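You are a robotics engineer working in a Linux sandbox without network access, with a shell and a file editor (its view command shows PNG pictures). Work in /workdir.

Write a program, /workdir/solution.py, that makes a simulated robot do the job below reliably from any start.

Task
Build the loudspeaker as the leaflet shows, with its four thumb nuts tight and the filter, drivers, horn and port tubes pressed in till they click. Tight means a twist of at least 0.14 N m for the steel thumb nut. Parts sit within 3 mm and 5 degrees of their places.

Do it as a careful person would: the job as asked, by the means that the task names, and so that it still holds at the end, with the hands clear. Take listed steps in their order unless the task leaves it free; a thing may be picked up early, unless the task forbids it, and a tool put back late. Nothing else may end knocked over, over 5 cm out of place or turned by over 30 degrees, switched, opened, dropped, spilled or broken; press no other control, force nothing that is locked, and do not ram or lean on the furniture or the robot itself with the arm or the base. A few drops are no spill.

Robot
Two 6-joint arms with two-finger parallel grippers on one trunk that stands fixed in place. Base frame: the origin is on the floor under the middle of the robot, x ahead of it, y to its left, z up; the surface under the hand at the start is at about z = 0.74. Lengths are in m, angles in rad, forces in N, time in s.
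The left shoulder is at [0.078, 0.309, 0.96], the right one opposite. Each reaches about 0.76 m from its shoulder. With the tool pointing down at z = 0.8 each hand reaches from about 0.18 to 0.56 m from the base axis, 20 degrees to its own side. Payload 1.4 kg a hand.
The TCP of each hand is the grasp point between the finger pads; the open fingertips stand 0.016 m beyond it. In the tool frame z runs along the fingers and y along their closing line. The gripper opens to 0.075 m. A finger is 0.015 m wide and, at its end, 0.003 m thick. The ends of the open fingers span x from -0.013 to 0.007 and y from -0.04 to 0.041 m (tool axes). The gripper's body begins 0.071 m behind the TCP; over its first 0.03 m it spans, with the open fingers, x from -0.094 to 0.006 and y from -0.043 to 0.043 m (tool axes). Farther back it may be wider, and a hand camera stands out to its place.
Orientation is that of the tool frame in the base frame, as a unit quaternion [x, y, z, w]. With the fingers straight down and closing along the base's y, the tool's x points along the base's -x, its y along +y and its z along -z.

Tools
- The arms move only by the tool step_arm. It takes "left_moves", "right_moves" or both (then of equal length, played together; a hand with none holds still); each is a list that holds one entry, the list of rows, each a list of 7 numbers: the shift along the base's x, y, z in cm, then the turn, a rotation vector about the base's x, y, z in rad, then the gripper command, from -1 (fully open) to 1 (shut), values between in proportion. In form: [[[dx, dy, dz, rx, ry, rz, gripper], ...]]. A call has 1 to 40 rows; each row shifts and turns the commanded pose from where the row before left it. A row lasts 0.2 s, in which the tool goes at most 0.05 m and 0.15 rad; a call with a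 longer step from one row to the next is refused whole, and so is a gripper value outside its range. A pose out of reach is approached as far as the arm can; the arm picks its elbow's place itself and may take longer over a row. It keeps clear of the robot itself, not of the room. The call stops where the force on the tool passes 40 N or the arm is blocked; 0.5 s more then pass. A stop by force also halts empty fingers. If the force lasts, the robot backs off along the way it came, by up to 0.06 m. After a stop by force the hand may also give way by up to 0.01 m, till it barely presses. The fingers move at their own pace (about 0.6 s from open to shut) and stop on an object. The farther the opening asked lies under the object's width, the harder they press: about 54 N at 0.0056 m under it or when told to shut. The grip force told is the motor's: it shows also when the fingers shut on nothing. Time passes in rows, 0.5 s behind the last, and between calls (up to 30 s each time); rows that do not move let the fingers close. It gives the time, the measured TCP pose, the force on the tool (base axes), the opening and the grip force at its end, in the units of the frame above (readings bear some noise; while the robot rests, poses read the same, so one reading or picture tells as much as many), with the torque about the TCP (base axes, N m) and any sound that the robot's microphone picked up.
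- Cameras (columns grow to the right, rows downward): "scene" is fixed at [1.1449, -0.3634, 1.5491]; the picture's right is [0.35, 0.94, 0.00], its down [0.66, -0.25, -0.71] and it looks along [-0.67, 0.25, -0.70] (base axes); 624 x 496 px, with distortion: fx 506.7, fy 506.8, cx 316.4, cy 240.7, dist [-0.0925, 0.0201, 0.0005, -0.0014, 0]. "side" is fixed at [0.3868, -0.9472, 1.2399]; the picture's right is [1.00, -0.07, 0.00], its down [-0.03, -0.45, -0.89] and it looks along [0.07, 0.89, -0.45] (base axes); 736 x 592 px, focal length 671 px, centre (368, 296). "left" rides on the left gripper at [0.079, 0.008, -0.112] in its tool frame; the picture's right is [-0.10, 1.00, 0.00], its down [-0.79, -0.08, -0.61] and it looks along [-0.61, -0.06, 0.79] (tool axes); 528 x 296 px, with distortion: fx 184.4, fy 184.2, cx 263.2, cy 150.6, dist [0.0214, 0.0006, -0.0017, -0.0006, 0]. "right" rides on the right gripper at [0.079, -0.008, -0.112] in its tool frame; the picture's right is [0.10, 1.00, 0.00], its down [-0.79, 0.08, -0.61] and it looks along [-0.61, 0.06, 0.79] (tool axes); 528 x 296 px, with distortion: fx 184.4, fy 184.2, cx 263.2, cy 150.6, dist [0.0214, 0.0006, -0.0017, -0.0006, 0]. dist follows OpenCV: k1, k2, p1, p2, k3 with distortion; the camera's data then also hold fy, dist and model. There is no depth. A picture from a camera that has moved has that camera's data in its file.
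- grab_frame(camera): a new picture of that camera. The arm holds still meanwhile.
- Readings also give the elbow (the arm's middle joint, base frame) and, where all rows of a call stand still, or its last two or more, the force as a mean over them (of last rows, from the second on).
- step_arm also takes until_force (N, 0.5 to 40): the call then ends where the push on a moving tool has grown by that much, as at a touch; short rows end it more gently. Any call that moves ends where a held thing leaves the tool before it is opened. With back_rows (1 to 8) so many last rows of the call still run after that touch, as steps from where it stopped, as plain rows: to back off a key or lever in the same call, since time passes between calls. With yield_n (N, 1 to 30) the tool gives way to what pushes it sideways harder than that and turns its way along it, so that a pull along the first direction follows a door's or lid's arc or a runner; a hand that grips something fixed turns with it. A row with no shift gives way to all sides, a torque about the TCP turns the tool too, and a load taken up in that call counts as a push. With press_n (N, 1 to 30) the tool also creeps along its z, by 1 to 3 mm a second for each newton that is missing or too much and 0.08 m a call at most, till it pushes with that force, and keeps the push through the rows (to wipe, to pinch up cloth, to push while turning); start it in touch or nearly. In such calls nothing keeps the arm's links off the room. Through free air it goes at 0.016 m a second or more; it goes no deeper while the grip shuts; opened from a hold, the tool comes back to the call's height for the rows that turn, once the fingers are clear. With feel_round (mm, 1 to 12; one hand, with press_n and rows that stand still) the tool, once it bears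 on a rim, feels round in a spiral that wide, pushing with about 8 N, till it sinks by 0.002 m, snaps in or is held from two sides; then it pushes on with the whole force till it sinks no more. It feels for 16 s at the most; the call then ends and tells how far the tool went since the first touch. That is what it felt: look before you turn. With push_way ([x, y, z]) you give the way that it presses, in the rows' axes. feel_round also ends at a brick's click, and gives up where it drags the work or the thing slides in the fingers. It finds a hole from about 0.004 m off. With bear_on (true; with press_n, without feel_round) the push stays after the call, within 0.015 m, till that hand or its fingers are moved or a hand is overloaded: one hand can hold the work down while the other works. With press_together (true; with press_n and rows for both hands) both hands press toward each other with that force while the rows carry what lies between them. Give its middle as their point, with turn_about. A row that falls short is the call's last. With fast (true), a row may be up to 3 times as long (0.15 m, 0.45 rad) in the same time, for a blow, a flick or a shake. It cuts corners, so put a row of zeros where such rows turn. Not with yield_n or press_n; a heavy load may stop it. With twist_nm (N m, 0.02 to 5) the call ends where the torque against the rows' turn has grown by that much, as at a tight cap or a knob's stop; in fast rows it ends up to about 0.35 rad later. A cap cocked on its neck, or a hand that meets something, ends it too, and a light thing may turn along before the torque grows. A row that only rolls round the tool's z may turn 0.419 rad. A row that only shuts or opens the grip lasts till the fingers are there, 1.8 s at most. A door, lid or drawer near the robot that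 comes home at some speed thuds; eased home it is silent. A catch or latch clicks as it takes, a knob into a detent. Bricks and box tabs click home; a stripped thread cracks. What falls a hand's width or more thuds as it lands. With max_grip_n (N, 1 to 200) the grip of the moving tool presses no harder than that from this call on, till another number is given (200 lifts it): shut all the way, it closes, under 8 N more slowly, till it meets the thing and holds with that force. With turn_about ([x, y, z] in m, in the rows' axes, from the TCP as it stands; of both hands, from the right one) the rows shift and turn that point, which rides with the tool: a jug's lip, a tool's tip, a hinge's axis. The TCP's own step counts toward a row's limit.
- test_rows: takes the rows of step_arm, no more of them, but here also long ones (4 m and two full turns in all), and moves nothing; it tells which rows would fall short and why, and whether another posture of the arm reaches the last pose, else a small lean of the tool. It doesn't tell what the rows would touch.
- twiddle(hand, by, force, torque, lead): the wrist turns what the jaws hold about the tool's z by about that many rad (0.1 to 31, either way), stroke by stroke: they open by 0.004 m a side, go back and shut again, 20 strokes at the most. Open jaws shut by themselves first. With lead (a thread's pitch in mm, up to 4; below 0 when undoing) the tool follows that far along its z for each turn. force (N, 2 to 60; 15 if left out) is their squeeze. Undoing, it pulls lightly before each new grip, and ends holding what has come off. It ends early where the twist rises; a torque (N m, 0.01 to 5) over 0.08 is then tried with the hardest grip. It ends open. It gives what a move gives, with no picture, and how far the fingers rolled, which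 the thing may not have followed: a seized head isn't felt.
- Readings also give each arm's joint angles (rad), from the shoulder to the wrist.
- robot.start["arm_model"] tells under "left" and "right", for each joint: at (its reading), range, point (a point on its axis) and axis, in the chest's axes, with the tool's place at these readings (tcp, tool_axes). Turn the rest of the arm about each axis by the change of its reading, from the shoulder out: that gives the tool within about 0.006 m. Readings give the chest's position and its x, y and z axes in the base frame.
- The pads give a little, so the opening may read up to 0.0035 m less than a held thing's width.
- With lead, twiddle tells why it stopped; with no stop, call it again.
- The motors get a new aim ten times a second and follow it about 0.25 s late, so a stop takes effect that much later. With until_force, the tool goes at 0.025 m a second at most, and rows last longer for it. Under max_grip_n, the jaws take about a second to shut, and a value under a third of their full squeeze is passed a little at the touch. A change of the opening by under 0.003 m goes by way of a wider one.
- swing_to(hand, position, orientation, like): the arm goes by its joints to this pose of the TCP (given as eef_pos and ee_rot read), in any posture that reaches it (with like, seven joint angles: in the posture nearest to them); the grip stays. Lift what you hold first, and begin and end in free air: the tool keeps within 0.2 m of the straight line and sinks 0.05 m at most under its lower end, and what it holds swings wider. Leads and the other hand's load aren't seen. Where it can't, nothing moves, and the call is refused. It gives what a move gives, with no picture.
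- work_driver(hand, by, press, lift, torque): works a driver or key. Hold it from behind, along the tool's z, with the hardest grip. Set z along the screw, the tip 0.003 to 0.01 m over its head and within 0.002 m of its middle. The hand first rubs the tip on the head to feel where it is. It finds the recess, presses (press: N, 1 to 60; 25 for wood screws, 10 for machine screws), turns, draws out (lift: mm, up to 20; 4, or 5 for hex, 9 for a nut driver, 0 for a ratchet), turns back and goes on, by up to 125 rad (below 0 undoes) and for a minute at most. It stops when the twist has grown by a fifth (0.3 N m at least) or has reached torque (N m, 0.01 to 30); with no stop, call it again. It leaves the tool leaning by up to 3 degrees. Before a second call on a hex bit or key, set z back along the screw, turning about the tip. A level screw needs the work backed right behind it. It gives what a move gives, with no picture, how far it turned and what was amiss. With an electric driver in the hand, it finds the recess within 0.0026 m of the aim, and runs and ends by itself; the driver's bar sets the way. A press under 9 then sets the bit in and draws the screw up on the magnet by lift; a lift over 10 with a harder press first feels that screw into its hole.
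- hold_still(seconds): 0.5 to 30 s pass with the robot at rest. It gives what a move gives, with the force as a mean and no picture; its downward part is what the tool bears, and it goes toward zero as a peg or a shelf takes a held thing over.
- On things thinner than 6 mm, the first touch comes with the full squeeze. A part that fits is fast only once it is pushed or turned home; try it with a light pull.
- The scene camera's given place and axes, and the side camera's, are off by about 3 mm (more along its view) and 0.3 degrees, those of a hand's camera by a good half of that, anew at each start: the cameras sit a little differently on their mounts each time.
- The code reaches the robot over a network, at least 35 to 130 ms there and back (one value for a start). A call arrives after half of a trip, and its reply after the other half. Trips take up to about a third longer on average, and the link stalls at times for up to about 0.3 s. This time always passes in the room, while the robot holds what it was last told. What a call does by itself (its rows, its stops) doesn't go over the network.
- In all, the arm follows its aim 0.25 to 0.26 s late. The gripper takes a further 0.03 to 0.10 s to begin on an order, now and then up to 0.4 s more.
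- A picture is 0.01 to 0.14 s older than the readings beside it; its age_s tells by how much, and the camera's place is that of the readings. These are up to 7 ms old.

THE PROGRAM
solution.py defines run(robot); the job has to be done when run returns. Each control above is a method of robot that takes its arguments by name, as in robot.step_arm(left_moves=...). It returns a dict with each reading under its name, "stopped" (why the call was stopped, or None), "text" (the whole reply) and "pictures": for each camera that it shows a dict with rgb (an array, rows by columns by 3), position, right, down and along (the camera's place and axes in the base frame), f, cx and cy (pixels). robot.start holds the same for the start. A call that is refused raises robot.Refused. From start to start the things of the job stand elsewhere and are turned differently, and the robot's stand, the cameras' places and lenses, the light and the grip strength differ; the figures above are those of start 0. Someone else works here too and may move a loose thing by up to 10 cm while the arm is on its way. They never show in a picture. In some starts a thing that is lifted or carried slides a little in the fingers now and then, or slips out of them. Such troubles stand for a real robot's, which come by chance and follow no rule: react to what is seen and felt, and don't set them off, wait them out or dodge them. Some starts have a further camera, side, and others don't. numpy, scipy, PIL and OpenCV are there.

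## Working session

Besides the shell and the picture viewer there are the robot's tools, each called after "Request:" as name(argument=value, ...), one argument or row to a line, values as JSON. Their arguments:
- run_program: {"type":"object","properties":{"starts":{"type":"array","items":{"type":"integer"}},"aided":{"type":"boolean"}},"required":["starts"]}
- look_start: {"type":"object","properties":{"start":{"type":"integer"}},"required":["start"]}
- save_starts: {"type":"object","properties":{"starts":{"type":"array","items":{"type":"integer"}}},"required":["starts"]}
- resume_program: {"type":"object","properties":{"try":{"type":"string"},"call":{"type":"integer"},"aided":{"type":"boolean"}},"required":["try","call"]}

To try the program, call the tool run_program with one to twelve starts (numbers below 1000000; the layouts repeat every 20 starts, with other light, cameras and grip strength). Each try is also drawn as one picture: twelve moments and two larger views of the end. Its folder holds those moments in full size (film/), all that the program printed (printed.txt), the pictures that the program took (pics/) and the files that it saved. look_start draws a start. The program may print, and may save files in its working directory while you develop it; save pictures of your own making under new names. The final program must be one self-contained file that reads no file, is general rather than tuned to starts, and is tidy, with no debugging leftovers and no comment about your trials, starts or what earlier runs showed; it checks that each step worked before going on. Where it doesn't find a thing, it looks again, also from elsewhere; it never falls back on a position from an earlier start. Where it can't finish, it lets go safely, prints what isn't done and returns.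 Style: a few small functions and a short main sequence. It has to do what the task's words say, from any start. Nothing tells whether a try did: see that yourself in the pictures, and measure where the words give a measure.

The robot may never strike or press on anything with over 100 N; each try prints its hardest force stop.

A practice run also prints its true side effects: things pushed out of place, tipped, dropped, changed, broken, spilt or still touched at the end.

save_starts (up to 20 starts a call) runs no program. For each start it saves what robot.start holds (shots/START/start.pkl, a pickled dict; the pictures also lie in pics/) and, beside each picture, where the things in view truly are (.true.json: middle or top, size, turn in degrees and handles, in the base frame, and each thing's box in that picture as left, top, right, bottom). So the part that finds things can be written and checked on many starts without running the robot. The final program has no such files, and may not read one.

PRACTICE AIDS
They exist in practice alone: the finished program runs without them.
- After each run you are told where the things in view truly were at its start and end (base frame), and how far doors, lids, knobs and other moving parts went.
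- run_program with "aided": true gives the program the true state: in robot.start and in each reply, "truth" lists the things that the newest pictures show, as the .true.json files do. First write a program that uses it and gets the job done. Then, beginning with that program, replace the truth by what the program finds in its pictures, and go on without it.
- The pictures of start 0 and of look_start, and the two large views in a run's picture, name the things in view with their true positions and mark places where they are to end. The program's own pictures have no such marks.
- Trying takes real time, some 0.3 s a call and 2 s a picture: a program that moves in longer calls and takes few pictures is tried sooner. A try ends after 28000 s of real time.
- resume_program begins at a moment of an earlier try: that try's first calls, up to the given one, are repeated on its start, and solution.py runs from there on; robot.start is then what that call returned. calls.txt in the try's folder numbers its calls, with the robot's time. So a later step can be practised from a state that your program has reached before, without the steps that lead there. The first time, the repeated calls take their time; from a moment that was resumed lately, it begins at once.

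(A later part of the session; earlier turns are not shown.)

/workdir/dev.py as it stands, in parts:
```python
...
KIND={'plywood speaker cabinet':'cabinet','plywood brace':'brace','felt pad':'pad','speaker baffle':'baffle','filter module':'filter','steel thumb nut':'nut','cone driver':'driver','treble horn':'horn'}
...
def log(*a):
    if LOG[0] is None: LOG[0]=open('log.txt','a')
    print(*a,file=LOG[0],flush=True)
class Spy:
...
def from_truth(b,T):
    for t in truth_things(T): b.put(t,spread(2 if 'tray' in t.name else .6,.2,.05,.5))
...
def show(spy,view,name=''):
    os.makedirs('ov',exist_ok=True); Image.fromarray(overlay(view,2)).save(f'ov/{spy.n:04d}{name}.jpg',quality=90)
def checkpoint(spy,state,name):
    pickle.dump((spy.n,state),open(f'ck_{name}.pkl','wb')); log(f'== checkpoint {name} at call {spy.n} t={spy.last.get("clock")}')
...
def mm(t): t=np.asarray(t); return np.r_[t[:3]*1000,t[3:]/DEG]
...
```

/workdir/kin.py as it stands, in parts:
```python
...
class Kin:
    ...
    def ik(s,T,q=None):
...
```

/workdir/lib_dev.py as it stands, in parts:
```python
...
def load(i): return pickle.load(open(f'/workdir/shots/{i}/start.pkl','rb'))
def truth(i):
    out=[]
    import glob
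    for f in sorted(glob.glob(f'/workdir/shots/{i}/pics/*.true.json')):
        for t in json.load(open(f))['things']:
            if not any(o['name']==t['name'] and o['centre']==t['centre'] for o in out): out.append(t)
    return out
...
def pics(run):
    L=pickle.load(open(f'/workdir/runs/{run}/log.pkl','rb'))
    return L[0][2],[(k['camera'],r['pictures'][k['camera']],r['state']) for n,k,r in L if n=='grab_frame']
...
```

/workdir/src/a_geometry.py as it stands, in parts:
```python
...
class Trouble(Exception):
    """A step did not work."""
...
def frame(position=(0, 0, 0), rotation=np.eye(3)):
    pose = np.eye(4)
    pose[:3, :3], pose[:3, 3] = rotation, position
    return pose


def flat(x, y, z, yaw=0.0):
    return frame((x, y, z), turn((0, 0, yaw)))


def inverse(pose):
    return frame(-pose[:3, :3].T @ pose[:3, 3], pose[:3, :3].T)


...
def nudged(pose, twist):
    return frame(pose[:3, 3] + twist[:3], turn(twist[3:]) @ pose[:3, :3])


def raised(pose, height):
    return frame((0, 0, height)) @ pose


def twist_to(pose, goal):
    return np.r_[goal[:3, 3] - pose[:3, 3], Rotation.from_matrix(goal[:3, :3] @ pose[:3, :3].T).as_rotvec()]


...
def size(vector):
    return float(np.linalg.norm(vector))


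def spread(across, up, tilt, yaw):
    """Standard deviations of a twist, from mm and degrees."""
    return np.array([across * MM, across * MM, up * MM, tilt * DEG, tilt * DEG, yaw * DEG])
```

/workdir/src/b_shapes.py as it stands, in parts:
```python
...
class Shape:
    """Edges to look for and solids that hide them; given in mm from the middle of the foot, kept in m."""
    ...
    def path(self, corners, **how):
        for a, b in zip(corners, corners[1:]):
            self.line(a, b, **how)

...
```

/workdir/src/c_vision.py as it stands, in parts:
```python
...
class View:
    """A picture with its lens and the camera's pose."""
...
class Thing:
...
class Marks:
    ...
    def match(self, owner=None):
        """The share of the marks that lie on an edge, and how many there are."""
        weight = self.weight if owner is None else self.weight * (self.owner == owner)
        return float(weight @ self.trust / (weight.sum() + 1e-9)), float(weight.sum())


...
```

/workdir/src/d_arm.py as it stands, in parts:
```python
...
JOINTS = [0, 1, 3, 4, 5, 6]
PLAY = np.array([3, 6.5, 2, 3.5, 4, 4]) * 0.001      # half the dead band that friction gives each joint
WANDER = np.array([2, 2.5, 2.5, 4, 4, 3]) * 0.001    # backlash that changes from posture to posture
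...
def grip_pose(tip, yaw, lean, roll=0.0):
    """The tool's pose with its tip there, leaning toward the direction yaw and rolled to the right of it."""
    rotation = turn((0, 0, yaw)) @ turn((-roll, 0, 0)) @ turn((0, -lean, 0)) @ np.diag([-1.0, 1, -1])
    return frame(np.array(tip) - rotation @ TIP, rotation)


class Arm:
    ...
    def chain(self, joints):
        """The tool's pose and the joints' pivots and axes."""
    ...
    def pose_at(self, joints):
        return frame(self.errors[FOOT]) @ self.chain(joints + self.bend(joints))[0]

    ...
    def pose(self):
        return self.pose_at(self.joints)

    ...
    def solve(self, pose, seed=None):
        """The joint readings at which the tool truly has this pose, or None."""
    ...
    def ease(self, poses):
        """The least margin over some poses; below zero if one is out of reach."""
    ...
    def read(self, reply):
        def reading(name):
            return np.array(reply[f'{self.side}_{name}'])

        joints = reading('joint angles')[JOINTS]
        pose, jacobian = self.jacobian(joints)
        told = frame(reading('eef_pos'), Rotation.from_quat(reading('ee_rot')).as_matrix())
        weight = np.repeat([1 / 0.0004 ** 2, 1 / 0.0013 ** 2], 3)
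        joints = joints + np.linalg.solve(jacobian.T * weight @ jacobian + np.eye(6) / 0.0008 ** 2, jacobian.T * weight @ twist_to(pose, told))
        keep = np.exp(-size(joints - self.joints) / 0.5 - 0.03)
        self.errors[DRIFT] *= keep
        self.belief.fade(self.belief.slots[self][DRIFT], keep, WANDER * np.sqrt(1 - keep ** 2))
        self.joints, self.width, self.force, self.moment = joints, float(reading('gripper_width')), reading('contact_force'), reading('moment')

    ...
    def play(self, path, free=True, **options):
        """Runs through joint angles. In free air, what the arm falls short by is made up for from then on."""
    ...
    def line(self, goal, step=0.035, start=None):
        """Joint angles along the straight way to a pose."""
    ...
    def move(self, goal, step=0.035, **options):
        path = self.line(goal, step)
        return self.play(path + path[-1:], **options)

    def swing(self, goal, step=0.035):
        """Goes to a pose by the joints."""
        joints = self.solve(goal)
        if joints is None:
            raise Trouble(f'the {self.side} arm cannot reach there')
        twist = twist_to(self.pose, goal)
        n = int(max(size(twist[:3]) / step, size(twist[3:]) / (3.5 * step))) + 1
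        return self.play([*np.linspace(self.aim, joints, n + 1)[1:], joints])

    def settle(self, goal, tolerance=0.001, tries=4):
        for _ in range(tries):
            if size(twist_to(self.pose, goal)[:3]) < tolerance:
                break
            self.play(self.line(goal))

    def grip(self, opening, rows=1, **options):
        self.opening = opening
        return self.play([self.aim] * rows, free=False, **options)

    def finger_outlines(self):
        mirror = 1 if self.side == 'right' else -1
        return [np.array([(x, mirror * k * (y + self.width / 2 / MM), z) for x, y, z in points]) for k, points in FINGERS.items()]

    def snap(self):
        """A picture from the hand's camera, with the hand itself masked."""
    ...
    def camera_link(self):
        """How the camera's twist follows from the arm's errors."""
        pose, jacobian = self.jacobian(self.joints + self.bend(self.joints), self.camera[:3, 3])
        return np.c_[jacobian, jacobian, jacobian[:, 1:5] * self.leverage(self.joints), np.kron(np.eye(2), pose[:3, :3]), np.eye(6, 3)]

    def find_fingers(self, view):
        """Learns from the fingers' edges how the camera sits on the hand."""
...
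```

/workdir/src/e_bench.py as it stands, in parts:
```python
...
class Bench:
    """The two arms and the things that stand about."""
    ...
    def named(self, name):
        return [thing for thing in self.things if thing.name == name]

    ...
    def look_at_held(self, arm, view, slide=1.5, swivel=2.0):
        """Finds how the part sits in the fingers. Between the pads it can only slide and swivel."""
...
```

```bash
cd /workdir; export OMP_NUM_THREADS=1 OPENBLAS_NUM_THREADS=1; cat > t.py <<'E'
from dev import *
from lib_dev import pics,truth,load
class Fake: pass
np.set_printoptions(precision=2,suppress=True,linewidth=200)
for run in ('003_start0','003_start4','003_start10','003_start15'):
    s,P=pics(run); r=Fake(); r.start=s; b=Bench(r)
    for h in ('right','left'):
        a=getattr(b,h); A=[];B=[];C=[]
        for c,p,st in P:
            if c!=h: continue
            F=a.chain(np.array(st[h+'_joint angles'])[JOINTS])[0]; T=frame(st[h+'_eef_pos'],Rotation.from_quat(st[h+'_ee_rot']).as_matrix()); V=View(p).pose
            A.append((inverse(F)@T)[:3,3]); B.append((inverse(F)@V)[:3,3]); C.append((inverse(T)@V)[:3,3])
        print(run,h,*[f'{n} {np.mean(X,0)*1000} sd {np.std(X,0)*1000}' for n,X in (('F->T',A),('F->V',B),('T->V',C))])
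for i in (0,4):
  for h in ('right','left'): print(load(i)['arm_model'][h])
E
python t.py
```

```text
003_start0 right F->T [0.16 0.08 0.08] sd [0.33 0.36 0.27] F->V [  78.88   -7.5  -111.78] sd [0.36 0.5  0.24] T->V [  78.77   -7.6  -111.83] sd [0.33 0.43 0.18]
003_start0 left F->T [ 0.5  -0.12  0.19] sd [0.39 0.43 0.25] F->V [  80.11    7.06 -113.54] sd [0.5  0.76 0.3 ] T->V [  79.65    7.09 -113.71] sd [0.5  0.7  0.28]
003_start4 right F->T [0.15 0.07 0.12] sd [0.36 0.3  0.35] F->V [  78.9    -8.13 -111.79] sd [0.47 0.37 0.37] T->V [  78.81   -8.21 -111.87] sd [0.4  0.34 0.17]
003_start4 left F->T [-0.05  0.15  0.03] sd [0.31 0.3  0.27] F->V [  79.15    9.12 -113.46] sd [0.44 0.63 0.23] T->V [  79.21    9.03 -113.48] sd [0.55 0.57 0.29]
003_start10 right F->T [-0.02  0.11  0.01] sd [0.25 0.34 0.22] F->V [  78.7    -7.95 -111.82] sd [0.38 0.28 0.21] T->V [  78.74   -8.   -111.82] sd [0.35 0.35 0.23]
003_start10 left F->T [0.17 0.08 0.04] sd [0.38 0.27 0.23] F->V [  79.73    8.54 -113.66] sd [0.56 0.62 0.36] T->V [  79.63    8.4  -113.65] sd [0.53 0.57 0.33]
003_start15 right F->T [-0.04 -0.04  0.06] sd [0.4  0.26 0.3 ] F->V [  78.8    -8.26 -112.06] sd [0.41 0.29 0.32] T->V [  78.89   -8.19 -112.08] sd [0.31 0.29 0.22]
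003_start15 left F->T [-0.03  0.09  0.06] sd [0.25 0.23 0.26] F->V [  78.99    9.   -112.9 ] sd [0.32 0.71 0.21] T->V [  79.      8.87 -112.97] sd [0.41 0.61 0.21]
{'at': [-0.70441, 0.07575, 0.0, 1.75091, 1.3069, 1.57987, -0.70162], 'range': [[-2.58309, 3.01942], [-1.53589, 2.05949], [0.0, 0.0], [0.03491, 3.05433], [-1.53589, 1.53589], [0.03491, 3.10669], [-2.05949, 2.05949]], 'point': [[0.06, -0.3, -0.0409], [0.0753, -0.3129, 0.0], [0.0753, -0.3129, 0.0], [0.0905, -0.3259, 0.2632], [0.2827, -0.4892, 0.2593], [0.3132, -0.5152, 0.1856], [0.2831, -0.49, 0.15]], 'axis': [[0.0, 0.0, 1.0], [0.6475, 0.762, 0.0], [0.0, 0.0, 0.0], [0.6475, 0.762, 0.0], [0.6475, 0.762, 0.0], [-0.762, 0.6475, -0.0081], [0.0003, -0.0121, -0.9999]], 'slides': [False, False, False, False, False, False, False], 'tcp': [0.2392, -0.4915, 0.019], 'tool_axes': [[-1.0, 0.0027, -0.0003], [0.0027, 0.9999, -0.0121], [0.0003, -0.0121, -0.9999]]}
{'at': [-0.4578, 0.0946, 0.0, 1.63293, 1.40429, 1.58232, -0.45431], 'range': [[-2.58309, 3.01942], [-1.53589, 2.05949], [0.0, 0.0], [0.03491, 3.05433], [-1.53589, 1.53589], [0.03491, 3.10669], [-2.05949, 2.05949]], 'point': [[0.06, 0.3, -0.0409], [0.078, 0.3088, 0.0], [0.078, 0.3088, 0.0], [0.1003, 0.3198, 0.2628], [0.3258, 0.4309, 0.2839], [0.3619, 0.4487, 0.2103], [0.3266, 0.4318, 0.1746]], 'axis': [[0.0, 0.0, -1.0], [-0.4419, 0.8971, 0.0], [0.0, 0.0, 0.0], [-0.4419, 0.8971, 0.0], [-0.4419, 0.8971, 0.0], [0.897, 0.4419, 0.0099], [-0.0038, -0.0148, 0.9999]], 'slides': [False, False, False, False, False, False, False], 'tcp': [0.2831, 0.4336, 0.0434], 'tool_axes': [[-1.0, -0.0035, -0.0038], [-0.0035, 0.9999, 0.0148], [0.0038, 0.0148, -0.9999]]}
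{'at': [0.30194, 0.2618, 0.0, 1.53048, 1.34931, 1.57307, 0.30159], 'range': [[-2.58309, 3.01942], [-1.53589, 2.05949], [0.0, 0.0], [0.03491, 3.05433], [-1.53589, 1.53589], [0.03491, 3.10669], [-2.05949, 2.05949]], 'point': [[0.06, -0.3, -0.0409], [0.0791, -0.294, 0.0], [0.0791, -0.294, 0.0], [0.1443, -0.2737, 0.255], [0.3851, -0.1987, 0.2597], [0.4228, -0.187, 0.1857], [0.3852, -0.1988, 0.1504]], 'axis': [[0.0, 0.0, 1.0], [-0.2973, 0.9548, 0.0], [0.0, 0.0, 0.0], [-0.2973, 0.9548, 0.0], [-0.2973, 0.9548, 0.0], [-0.9548, -0.2973, 0.0], [0.0007, -0.0022, -1.0]], 'slides': [False, False, False, False, False, False, False], 'tcp': [0.3413, -0.1991, 0.0194], 'tool_axes': [[-1.0, -0.0003, -0.0007], [-0.0003, 1.0, -0.0022], [0.0007, -0.0022, -1.0]]}
{'at': [-0.46216, 0.08919, 0.0, 1.73957, 1.30446, 1.58424, -0.46007], 'range': [[-2.58309, 3.01942], [-1.53589, 2.05949], [0.0, 0.0], [0.03491, 3.05433], [-1.53589, 1.53589], [0.03491, 3.10669], [-2.05949, 2.05949]], 'point': [[0.06, 0.3, -0.0409], [0.0779, 0.3089, 0.0], [0.0779, 0.3089, 0.0], [0.099, 0.3194, 0.263], [0.3247, 0.4318, 0.2584], [0.3606, 0.4497, 0.1848], [0.3253, 0.4327, 0.1492]], 'axis': [[0.0, 0.0, -1.0], [-0.4458, 0.8951, 0.0], [0.0, 0.0, 0.0], [-0.4458, 0.8951, 0.0], [-0.4458, 0.8951, 0.0], [0.8951, 0.4458, 0.0083], [-0.0014, -0.0157, 0.9999]], 'slides': [False, False, False, False, False, False, False], 'tcp': [0.2815, 0.4346, 0.0181], 'tool_axes': [[-1.0, -0.002, -0.0015], [-0.0021, 0.9999, 0.0157], [0.0014, 0.0157, -0.9999]]}
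```

```bash
cd /workdir; export OMP_NUM_THREADS=1 OPENBLAS_NUM_THREADS=1; cat > t.py <<'E'
from dev import *
from kin import Kin
class Fake: pass
poses=pickle.load(open('poses.pkl','rb'))
for run in ('003_start0','003_start4','003_start10','003_start15'):
    L=pickle.load(open(f'runs/{run}/log.pkl','rb')); s=L[0][2]; r=Fake(); r.start=s; b=Bench(r)
    for h in ('right','left'):
        a=getattr(b,h); K=Kin(s,h); cmd=a.chain(a.joints)[0]; q=a.joints; sl=np.zeros(6); i=-1; A=[];Y=[];mo=[]
        for n,k,r in L[1:]:
            if n=='step_arm' and h+'_moves' in k:
                for row in k[h+'_moves'][0]:
                    cmd=nudged(cmd,np.r_[np.array(row[:3])/100,row[3:6]]); q2,_=K.ik(cmd,q); sl=(sl+(q2-q)/.012).clip(-1,1); q=q2
                a.read(r)
            if n=='grab_frame':
                i+=1
                if k['camera']!=h or (run,i) not in poses: continue
                C=a.camera_link(); e=twist_to(a.pose@a.camera,poses[run,i]); w=np.array([1/.0005]*3+[1/.002]*3)
                A.append(np.c_[C[:,:6],C[:,12:],C[:,:6]*sl]*w[:,None]); Y.append(e*w)
                v=View(r['pictures'][h]); v.pose=a.camera; sh=Shape(2)
                for o in a.finger_outlines(): sh.path(list(o))
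                m=fit(v,[Thing('f',np.eye(4),sh)],np.diag(np.r_[spread(2,2,.01,.01),[1e-6]*6]**2),(7,4,2.5)); mo.append(m.moved[:3])
        A=np.vstack(A); Y=np.concatenate(Y)
        for n in (19,25):
            pr=np.r_[[.03]*6,[.04]*4,spread(2,2,.25,.25),.001,.001,.003,[.005]*6][:n]
            x=np.linalg.solve(A[:,:n].T@A[:,:n]+np.diag(pr**-2),A[:,:n].T@Y); res=(Y-A[:,:n]@x).reshape(-1,6)/w
            print(run,h,'res',res.std(0)*1000,x[19:]*1000,'fingers sd',np.std(mo,0)*1000)
E
python t.py
```

```text
003_start0 right res [0.6 0.5 0.6 3.6 2.3 2.1] [] fingers sd [0.1 0.  0.3]
003_start0 right res [0.5 0.5 0.5 2.5 2.3 1.4] [-0.9 -0.   0.4 -0.5 -3.2 -0.3] fingers sd [0.1 0.  0.3]
003_start0 left res [0.6 0.7 0.8 2.8 1.3 2.8] [] fingers sd [0.1 0.  0.2]
003_start0 left res [0.3 0.6 0.8 2.8 0.8 2.3] [-1.2 -2.  -1.5 -0.6 -0.5 -0.3] fingers sd [0.1 0.  0.2]
003_start4 right res [0.7 0.7 0.7 4.7 3.4 3.1] [] fingers sd [0.1 0.  0.3]
003_start4 right res [0.6 0.6 0.7 4.1 3.2 1.4] [-2.   0.   0.2 -0.5 -3.   0.4] fingers sd [0.1 0.  0.3]
003_start4 left res [0.5 0.9 0.6 3.8 1.3 3.3] [] fingers sd [0.1 0.  0.2]
003_start4 left res [0.3 0.8 0.2 3.2 1.7 2.4] [-3.6 -1.4  0.4 -0.6 -0.8 -1.6] fingers sd [0.1 0.  0.2]
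003_start10 right res [0.4 0.8 0.6 3.8 2.8 2.5] [] fingers sd [0.1 0.  0.3]
003_start10 right res [0.4 0.6 0.6 3.2 2.5 1.3] [-2.  -0.  -0.5 -1.5 -2.8  0. ] fingers sd [0.1 0.  0.3]
003_start10 left res [0.7 1.  0.7 2.4 1.7 3.3] [] fingers sd [0.1 0.  0.1]
003_start10 left res [0.5 0.7 0.6 2.4 1.7 3.4] [-1.3 -1.9 -1.1  0.  -0.3 -1.4] fingers sd [0.1 0.  0.1]
003_start15 right res [0.5 0.5 0.6 2.9 2.9 1.8] [] fingers sd [0.1 0.  0.2]
003_start15 right res [0.4 0.4 0.5 2.4 2.6 0.8] [-1.3 -0.7 -0.  -0.5 -2.4 -0.3] fingers sd [0.1 0.  0.2]
003_start15 left res [0.4 0.5 0.4 0.7 1.3 1.8] [] fingers sd [0.1 0.  0.3]
003_start15 left res [0.3 0.4 0.3 0.7 1.2 1.3] [-0.9 -1.6 -1.1 -0.3 -0.6 -0.6] fingers sd [0.1 0.  0.3]
```

```bash
cd /workdir; python - <<'E'
import re
s=open('src/d_arm.py').read()
s=s.replace("PLAY = np.array([3, 6.5, 2, 3.5, 4, 4]) * 0.001      # half the dead band that friction gives each joint",
"LASH = np.array([1.5, 0.7, 0, 0.5, 1.5, 0.5]) * 0.001   # how far each link trails its motor\nPLAY = np.array([3, 6.5, 2, 3.5, 4, 4]) * 0.001 + LASH  # how far it trails the command")
s=s.replace("        keep = np.exp(-size(joints","        joints = joints - LASH * self.slack / PLAY\n        keep = np.exp(-size(joints")
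s=s.replace('''    def swing(self, goal, step=0.035):
        """Goes to a pose by the joints."""
        joints = self.solve(goal)
        if joints is None:
            raise Trouble(f'the {self.side} arm cannot reach there')
        twist = twist_to(self.pose, goal)
        n = int(max(size(twist[:3]) / step, size(twist[3:]) / (3.5 * step))) + 1
        return self.play([*np.linspace(self.aim, joints, n + 1)[1:], joints])
''','''    def above(self, pose, height):
        """The pose raised to a height, and drawn in as far as the reach demands."""
        pose, bearing = raised(pose, max(height - pose[2, 3], 0)), self.bearing(pose[:3, 3])
        for inward in np.arange(0, 0.1, 0.006):
            nearer = frame((-inward * np.cos(bearing), -inward * np.sin(bearing), 0)) @ pose
            if self.ease([nearer]) > 0.02:
                return nearer
        raise Trouble(f'the {self.side} arm cannot reach there')

    def travel(self, goal, height, step=0.04):
        """Goes up to a height, across by the joints, and down to a pose."""
        begin, end = self.above(self.pose_at(self.aim), height), self.above(goal, height)
        up, over, twist = self.line(begin, step), self.solve(end), twist_to(begin, end)
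        n = int(max(size(twist[:3]) / step, size(twist[3:]) / (3.5 * step))) + 1
        down = self.line(goal, 0.7 * step, over)
        return self.play([*up, *np.linspace(up[-1], over, n + 1), *down, down[-1]])
''')
open('src/d_arm.py','w').write(s)
E
cat > exp.py <<'E'
from dev import *
def look(b,a,tag=''):
    v=b.look(a); s=''
    if a.held: old=a.hold; m=b.look_at_held(a,v); s=f'held {m:.2f} {mm(twist_to(old,a.hold))}'
    log(f'#{a.robot.n} look {tag}', ('%.2f %.0f'%v.marks.match(), mm(v.marks.moved[:6])) if v.match else '',s); show(a.robot,v,tag); return v
def rel(a,goal,tag=''):
    log(f'#{a.robot.n} {tag} err',mm(twist_to(goal,a.pose)),'w %.1f'%(a.width*1e3),'F',a.force,'M',a.moment*10)
def survey(b,a):
    k=1 if a.side=='left' else -1
    for p,y,l in (((.42,.2*k,.93),-k*25,10),((.45,.33*k,.9),k*10,15)):
        a.travel(grip_pose(p,y*DEG,l*DEG),.93); v=a.snap(); a.find_fingers(v); b.look(a,v); log('survey',v.marks.match(),mm(v.marks.moved[:6]))
def pick(b,a,t,G,opening,hover=.035,height=.88,lift=.04,**kw):
    a.opening=opening
    a.travel(a.above(t.pose@G,(t.pose@G)[2,3]+hover),height); look(b,a,'hover')
    a.move(raised(t.pose@G,.0),.012); look(b,a,'at'); rel(a,t.pose@G,'arrive'); a.settle(t.pose@G); rel(a,t.pose@G,'settled')
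    before=inverse(a.pose)@t.pose; a.grip(0,**kw); rel(a,t.pose@G,'shut')
    ideal=inverse(G); a.hold=nudged(ideal,twist_to(ideal,before)*[1,0,1,0,1,0]); a.held=t; b.things.remove(t)
    if lift: a.move(a.above(a.pose,a.pose[2,3]+lift),.012); look(b,a,'lifted'); log('hold vs ideal',mm(twist_to(ideal,a.hold)),a.width)
def line_up(b,a,goal,n=2):
    for i in range(n):
        look(b,a,'line'); rel(a,goal()@inverse(a.hold),'seen'); a.settle(goal()@inverse(a.hold),.0008); rel(a,goal()@inverse(a.hold),'settled')
def begin(robot,arms=('right',)):
    spy=Spy(robot); b=Bench(spy); from_truth(b,robot.start['truth'])
    for h in arms: survey(b,getattr(b,h))
    return spy,b
def true(spy,name): log('TRUE',[(t['centre'],t['yaw'],t['tilt']) for t in spy.truth if KIND.get(t['name'])==name])
def release(b,a,opening,up=.05):
    t=a.held; t.pose=a.pose@a.hold; a.grip(opening); a.held=None; b.put(t,spread(2,2,2,2)); a.move(a.above(a.pose,a.pose[2,3]+up),.015)
E
cat > solution.py <<'E'
import sys,os; sys.path.insert(0,'/workdir')
from exp import *
def filt(spy,b):
    a=b.right; t=b.named('filter')[0]; cab=b.named('cabinet')[0]; G=grip_pose((-.002,0,.010),0,26*DEG)
    pick(b,a,t,G,.06)
    at=lambda h: cab.pose@flat(0,0,.012+h)
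    a.travel(at(.075)@inverse(a.hold),.88); look(b,a)
    a.move(at(.02)@inverse(a.hold),.015); line_up(b,a,lambda:at(.02),1)
    a.move(at(.009)@inverse(a.hold),.005); line_up(b,a,lambda:at(.009),1)
    checkpoint(spy,b,'over')
    for h in (.006,.003,0,-.003,-.006,-.009,-.012):
        a.play(a.line(at(h)@inverse(a.hold))*2,free=False); rel(a,at(0)@inverse(a.hold),f'down {h}')
    look(b,a,'down'); rel(a,at(0)@inverse(a.hold)); true(spy,'filter')
    a.play([a.aim]*10,press_n=20,push_way=[0,0,-1],feel_round=4); rel(a,at(0)@inverse(a.hold),'felt')
    look(b,a,'felt'); rel(a,at(0)@inverse(a.hold)); true(spy,'filter')
    a.play([a.aim]*2,free=False); rel(a,at(0)@inverse(a.hold),'still')
    release(b,a,.044,.08); look(b,a,'done'); log(mm(twist_to(at(0),t.pose))); true(spy,'filter'); true(spy,'cabinet')
def brace(spy,b,force):
    a=b.right; cab=b.named('cabinet')[0]
    for t,y in zip(sorted(b.named('brace'),key=lambda t:t.pose[0,3]),(.032,-.032)):
        for roll in range(0,40,2):
            G=grip_pose((0,.0,.054),-90*DEG,22*DEG,-roll*DEG)
            if a.ease([t.pose@G,raised(t.pose@G,.015)])>.04: break
        log('roll',roll)
        pick(b,a,t,G,.03,lift=0,max_grip_n=force)
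        P=a.pose_at(a.aim)
        for h in (.004,.008,.012,.016,.022):
            a.play(a.line(a.above(P,P[2,3]+h))*2,free=False); rel(a,P,f'up {h}'); v=a.snap(); show(spy,v); true(spy,'brace')
        a.move(a.above(P,P[2,3]+.05),.01); a.grip(0,max_grip_n=200); rel(a,P,'lifted'); v=a.snap(); show(spy,v); true(spy,'brace')
        return
def run(robot):
    n=int(os.getcwd().split('start')[-1]); spy,b=begin(robot)
    try:
        if n in (0,1): filt(spy,b)
        if n==2: brace(spy,b,10)
        if n==3: brace(spy,b,200)
    except Exception: log(traceback.format_exc())
E
cat > t.py <<'E'
from exp import *
from lib_dev import load,truth
class Fake: pass
r=Fake(); r.start=load(2); b=Bench(r); from_truth(b,truth(2)); a=b.right
for t in b.named('brace'):
    for roll in (-30,-26,-22,-16,-12,0,12,20):
        G=grip_pose((0,.0,.054),-90*DEG,22*DEG,roll*DEG); print(t.pose[0,3],roll,G[:3,2]*10,a.ease([t.pose@G]))
E
python t.py
```

```text
0.623 -30 [ 4.6 -3.7 -8. ] 0.39017430348073207
0.623 -26 [ 4.1 -3.7 -8.3] 0.3507287027858798
0.623 -22 [ 3.5 -3.7 -8.6] 0.30584138248016157
0.623 -16 [ 2.6 -3.7 -8.9] 0.22272509185669218
0.623 -12 [ 1.9 -3.7 -9.1] 0.14571592486525448
0.623 0 [ 0.  -3.7 -9.3] -1
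0.623 12 [-1.9 -3.7 -9.1] -1
0.623 20 [-3.2 -3.7 -8.7] -1
0.67 -30 [ 4.6 -3.7 -8. ] 0.2712746931577546
0.67 -26 [ 4.1 -3.7 -8.3] 0.2146912943043703
0.67 -22 [ 3.5 -3.7 -8.6] 0.13755042384009827
0.67 -16 [ 2.6 -3.7 -8.9] -1
0.67 -12 [ 1.9 -3.7 -9.1] -1
0.67 0 [ 0.  -3.7 -9.3] -1
0.67 12 [-1.9 -3.7 -9.1] -1
0.67 20 [-3.2 -3.7 -8.7] -1
```

Request:
run_program(
  starts=[0,1,2,3],
  aided=true,
)

```text
start 0: the program ran to its end; ended at 58 s after 43 calls; force stops 0; side effects: none; picture: runs/006_start0/film.png
truly, at the start (base frame, m): plywood speaker cabinet middle [0.557, -0.08, 0.787], turned -94.0 degrees; plywood brace middle [0.623, -0.405, 0.78], turned -90.0 degrees; felt pad middle [0.563, -0.368, 0.758], turned -90.0 degrees; plywood brace middle [0.67, -0.405, 0.78], turned -90.0 degrees; felt pad middle [0.487, -0.368, 0.758], turned -90.0 degrees; speaker baffle middle [0.396, -0.081, 0.768], turned -91.0 degrees; filter module middle [0.525, -0.469, 0.761], turned -90.0 degrees; steel thumb nut middle [0.419, -0.333, 0.754], turned -90.0 degrees; steel thumb nut middle [0.419, -0.381, 0.754], turned -90.0 degrees; steel thumb nut middle [0.419, -0.429, 0.754], turned -90.0 degrees; steel thumb nut middle [0.419, -0.477, 0.754], turned -90.0 degrees; cone driver middle [0.45, 0.205, 0.77], turned -90.0 degrees; cone driver middle [0.45, 0.295, 0.77], turned -90.0 degrees; cone driver middle [0.545, 0.205, 0.77], turned -90.0 degrees; cone driver middle [0.545, 0.295, 0.77], turned -90.0 degrees; treble horn middle [0.645, 0.25, 0.77], turned -90.0 degrees
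truly, at the end (base frame, m): plywood speaker cabinet middle [0.556, -0.08, 0.787], turned -94.0 degrees; plywood brace middle [0.623, -0.405, 0.78], turned -90.0 degrees; felt pad middle [0.563, -0.368, 0.758], turned -90.0 degrees; plywood brace middle [0.67, -0.405, 0.78], turned -90.0 degrees; felt pad middle [0.487, -0.368, 0.758], turned -90.0 degrees; speaker baffle middle [0.396, -0.081, 0.768], turned -91.0 degrees; filter module middle [0.558, -0.08, 0.768], turned -95.0 degrees; steel thumb nut middle [0.419, -0.333, 0.754], turned -90.0 degrees; steel thumb nut middle [0.419, -0.381, 0.754], turned -90.0 degrees; steel thumb nut middle [0.419, -0.429, 0.754], turned -90.0 degrees; steel thumb nut middle [0.419, -0.477, 0.754], turned -90.0 degrees; cone driver middle [0.45, 0.205, 0.77], turned -90.0 degrees; cone driver middle [0.45, 0.295, 0.77], turned -90.0 degrees; cone driver middle [0.545, 0.205, 0.77], turned -90.0 degrees; cone driver middle [0.545, 0.295, 0.77], turned -90.0 degrees; treble horn middle [0.645, 0.25, 0.77], turned -90.0 degrees

start 1: the program ran to its end; ended at 57 s after 42 calls; force stops 0; side effects: none; picture: runs/006_start1/film.png
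truly, at the start (base frame, m): plywood speaker cabinet middle [0.545, -0.083, 0.787], turned -90.0 degrees; plywood brace middle [0.623, -0.405, 0.78], turned -90.0 degrees; felt pad middle [0.563, -0.368, 0.758], turned -90.0 degrees; plywood brace middle [0.67, -0.405, 0.78], turned -90.0 degrees; felt pad middle [0.487, -0.368, 0.758], turned -90.0 degrees; speaker baffle middle [0.389, -0.074, 0.768], turned -91.0 degrees; filter module middle [0.525, -0.469, 0.761], turned -90.0 degrees; steel thumb nut middle [0.419, -0.333, 0.754], turned -90.0 degrees; steel thumb nut middle [0.419, -0.381, 0.754], turned -90.0 degrees; steel thumb nut middle [0.419, -0.429, 0.754], turned -90.0 degrees; steel thumb nut middle [0.419, -0.477, 0.754], turned -90.0 degrees; cone driver middle [0.472, 0.197, 0.77], turned -90.0 degrees; cone driver middle [0.472, 0.287, 0.77], turned -90.0 degrees; cone driver middle [0.567, 0.197, 0.77], turned -90.0 degrees; cone driver middle [0.567, 0.287, 0.77], turned -90.0 degrees; treble horn middle [0.667, 0.242, 0.77], turned -90.0 degrees
truly, at the end (base frame, m): plywood speaker cabinet middle [0.545, -0.083, 0.787], turned -90.0 degrees; plywood brace middle [0.623, -0.405, 0.78], turned -90.0 degrees; felt pad middle [0.563, -0.368, 0.758], turned -90.0 degrees; plywood brace middle [0.67, -0.405, 0.78], turned -90.0 degrees; felt pad middle [0.487, -0.368, 0.758], turned -90.0 degrees; speaker baffle middle [0.389, -0.074, 0.768], turned -91.0 degrees; filter module middle [0.558, -0.083, 0.768], turned -89.0 degrees; steel thumb nut middle [0.419, -0.333, 0.754], turned -90.0 degrees; steel thumb nut middle [0.419, -0.381, 0.754], turned -90.0 degrees; steel thumb nut middle [0.419, -0.429, 0.754], turned -90.0 degrees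; steel thumb nut middle [0.419, -0.477, 0.754], turned -90.0 degrees; cone driver middle [0.472, 0.197, 0.77], turned -90.0 degrees; cone driver middle [0.472, 0.287, 0.77], turned -90.0 degrees; cone driver middle [0.567, 0.197, 0.77], turned -90.0 degrees; cone driver middle [0.567, 0.287, 0.77], turned -90.0 degrees; treble horn middle [0.667, 0.242, 0.77], turned -90.0 degrees

start 2: the program ran to its end; ended at 26 s after 26 calls; force stops 0; side effects: ff brace1 is still touched; picture: runs/006_start2/film.png
truly, at the start (base frame, m): plywood speaker cabinet middle [0.543, -0.075, 0.787], turned -94.0 degrees; plywood brace middle [0.623, -0.405, 0.78], turned -90.0 degrees; felt pad middle [0.563, -0.368, 0.758], turned -90.0 degrees; plywood brace middle [0.67, -0.405, 0.78], turned -90.0 degrees; felt pad middle [0.487, -0.368, 0.758], turned -90.0 degrees; speaker baffle middle [0.383, -0.08, 0.768], turned -90.0 degrees; filter module middle [0.525, -0.469, 0.761], turned -90.0 degrees; steel thumb nut middle [0.419, -0.333, 0.754], turned -90.0 degrees; steel thumb nut middle [0.419, -0.381, 0.754], turned -90.0 degrees; steel thumb nut middle [0.419, -0.429, 0.754], turned -90.0 degrees; steel thumb nut middle [0.419, -0.477, 0.754], turned -90.0 degrees; cone driver middle [0.45, 0.205, 0.77], turned -90.0 degrees; cone driver middle [0.45, 0.295, 0.77], turned -90.0 degrees; cone driver middle [0.545, 0.205, 0.77], turned -90.0 degrees; cone driver middle [0.545, 0.295, 0.77], turned -90.0 degrees; treble horn middle [0.645, 0.25, 0.77], turned -90.0 degrees
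truly, at the end (base frame, m): plywood speaker cabinet middle [0.543, -0.075, 0.787], turned -94.0 degrees; plywood brace middle [0.612, -0.403, 0.832], turned -90.0 degrees; felt pad middle [0.563, -0.368, 0.758], turned -90.0 degrees; plywood brace middle [0.67, -0.405, 0.78], turned -90.0 degrees; felt pad middle [0.487, -0.368, 0.758], turned -90.0 degrees; speaker baffle middle [0.383, -0.08, 0.768], turned -90.0 degrees; filter module middle [0.525, -0.469, 0.761], turned -90.0 degrees; steel thumb nut middle [0.419, -0.333, 0.754], turned -90.0 degrees; steel thumb nut middle [0.419, -0.381, 0.754], turned -90.0 degrees; steel thumb nut middle [0.419, -0.429, 0.754], turned -90.0 degrees; steel thumb nut middle [0.419, -0.477, 0.754], turned -90.0 degrees; cone driver middle [0.45, 0.205, 0.77], turned -90.0 degrees; cone driver middle [0.45, 0.295, 0.77], turned -90.0 degrees; cone driver middle [0.545, 0.205, 0.77], turned -90.0 degrees; cone driver middle [0.545, 0.295, 0.77], turned -90.0 degrees; treble horn middle [0.645, 0.25, 0.77], turned -90.0 degrees

start 3: the program crashed; ended at 0 s after 0 calls; force stops 0; side effects: none; picture: runs/006_start3/film.png
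truly, at the start (base frame, m): plywood speaker cabinet middle [0.544, -0.078, 0.787], turned -93.0 degrees; plywood brace middle [0.623, -0.405, 0.78], turned -90.0 degrees; felt pad middle [0.563, -0.368, 0.758], turned -90.0 degrees; plywood brace middle [0.67, -0.405, 0.78], turned -90.0 degrees; felt pad middle [0.487, -0.368, 0.758], turned -90.0 degrees; speaker baffle middle [0.383, -0.08, 0.768], turned -90.0 degrees; filter module middle [0.525, -0.469, 0.761], turned -90.0 degrees; steel thumb nut middle [0.419, -0.333, 0.754], turned -90.0 degrees; steel thumb nut middle [0.419, -0.381, 0.754], turned -90.0 degrees; steel thumb nut middle [0.419, -0.429, 0.754], turned -90.0 degrees; steel thumb nut middle [0.419, -0.477, 0.754], turned -90.0 degrees; cone driver middle [0.447, 0.199, 0.77], turned -89.0 degrees; cone driver middle [0.446, 0.289, 0.77], turned -89.0 degrees; cone driver middle [0.542, 0.2, 0.77], turned -89.0 degrees; cone driver middle [0.541, 0.29, 0.77], turned -89.0 degrees; treble horn middle [0.642, 0.246, 0.77], turned -89.0 degrees
truly, at the end (base frame, m): plywood speaker cabinet middle [0.544, -0.078, 0.787], turned -93.0 degrees; plywood brace middle [0.623, -0.405, 0.78], turned -90.0 degrees; felt pad middle [0.563, -0.368, 0.758], turned -90.0 degrees; plywood brace middle [0.67, -0.405, 0.78], turned -90.0 degrees; felt pad middle [0.487, -0.368, 0.758], turned -90.0 degrees; speaker baffle middle [0.383, -0.08, 0.768], turned -90.0 degrees; filter module middle [0.525, -0.469, 0.761], turned -90.0 degrees; steel thumb nut middle [0.419, -0.333, 0.754], turned -90.0 degrees; steel thumb nut middle [0.419, -0.381, 0.754], turned -90.0 degrees; steel thumb nut middle [0.419, -0.429, 0.754], turned -90.0 degrees; steel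 thumb nut middle [0.419, -0.477, 0.754], turned -90.0 degrees; cone driver middle [0.447, 0.199, 0.77], turned -89.0 degrees; cone driver middle [0.446, 0.289, 0.77], turned -89.0 degrees; cone driver middle [0.542, 0.2, 0.77], turned -89.0 degrees; cone driver middle [0.541, 0.29, 0.77], turned -89.0 degrees; treble horn middle [0.642, 0.246, 0.77], turned -89.0 degrees
Traceback (most recent call last):
  File "solution.py", line 32, in run
    n=int(os.getcwd().split('start')[-1]); spy,b=begin(robot)
                                                 ~~~~~^^^^^^^
  File "/workdir/exp.py", line 24, in begin
    for h in arms: survey(b,getattr(b,h))
                   ~~~~~~^^^^^^^^^^^^^^^^
  File "/workdir/exp.py", line 11, in survey
    a.travel(grip_pose(p,y*DEG,l*DEG),.93); v=a.snap(); a.find_fingers(v); b.look(a,v); log('survey',v.marks.match(),mm(v.marks.moved[:6]))
    ~~~~~~~~^^^^^^^^^^^^^^^^^^^^^^^^^^^^^^
  File "/workdir/src/d_arm.py", line 171, in travel
    begin, end = self.above(self.pose_at(self.aim), height), self.above(goal, height)
                 ~~~~~~~~~~^^^^^^^^^^^^^^^^^^^^^^^^^^^^^^^^
  File "/workdir/src/d_arm.py", line 167, in above
    raise Trouble(f'the {self.side} arm cannot reach there')
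dev.Trouble: the right arm cannot reach there
```

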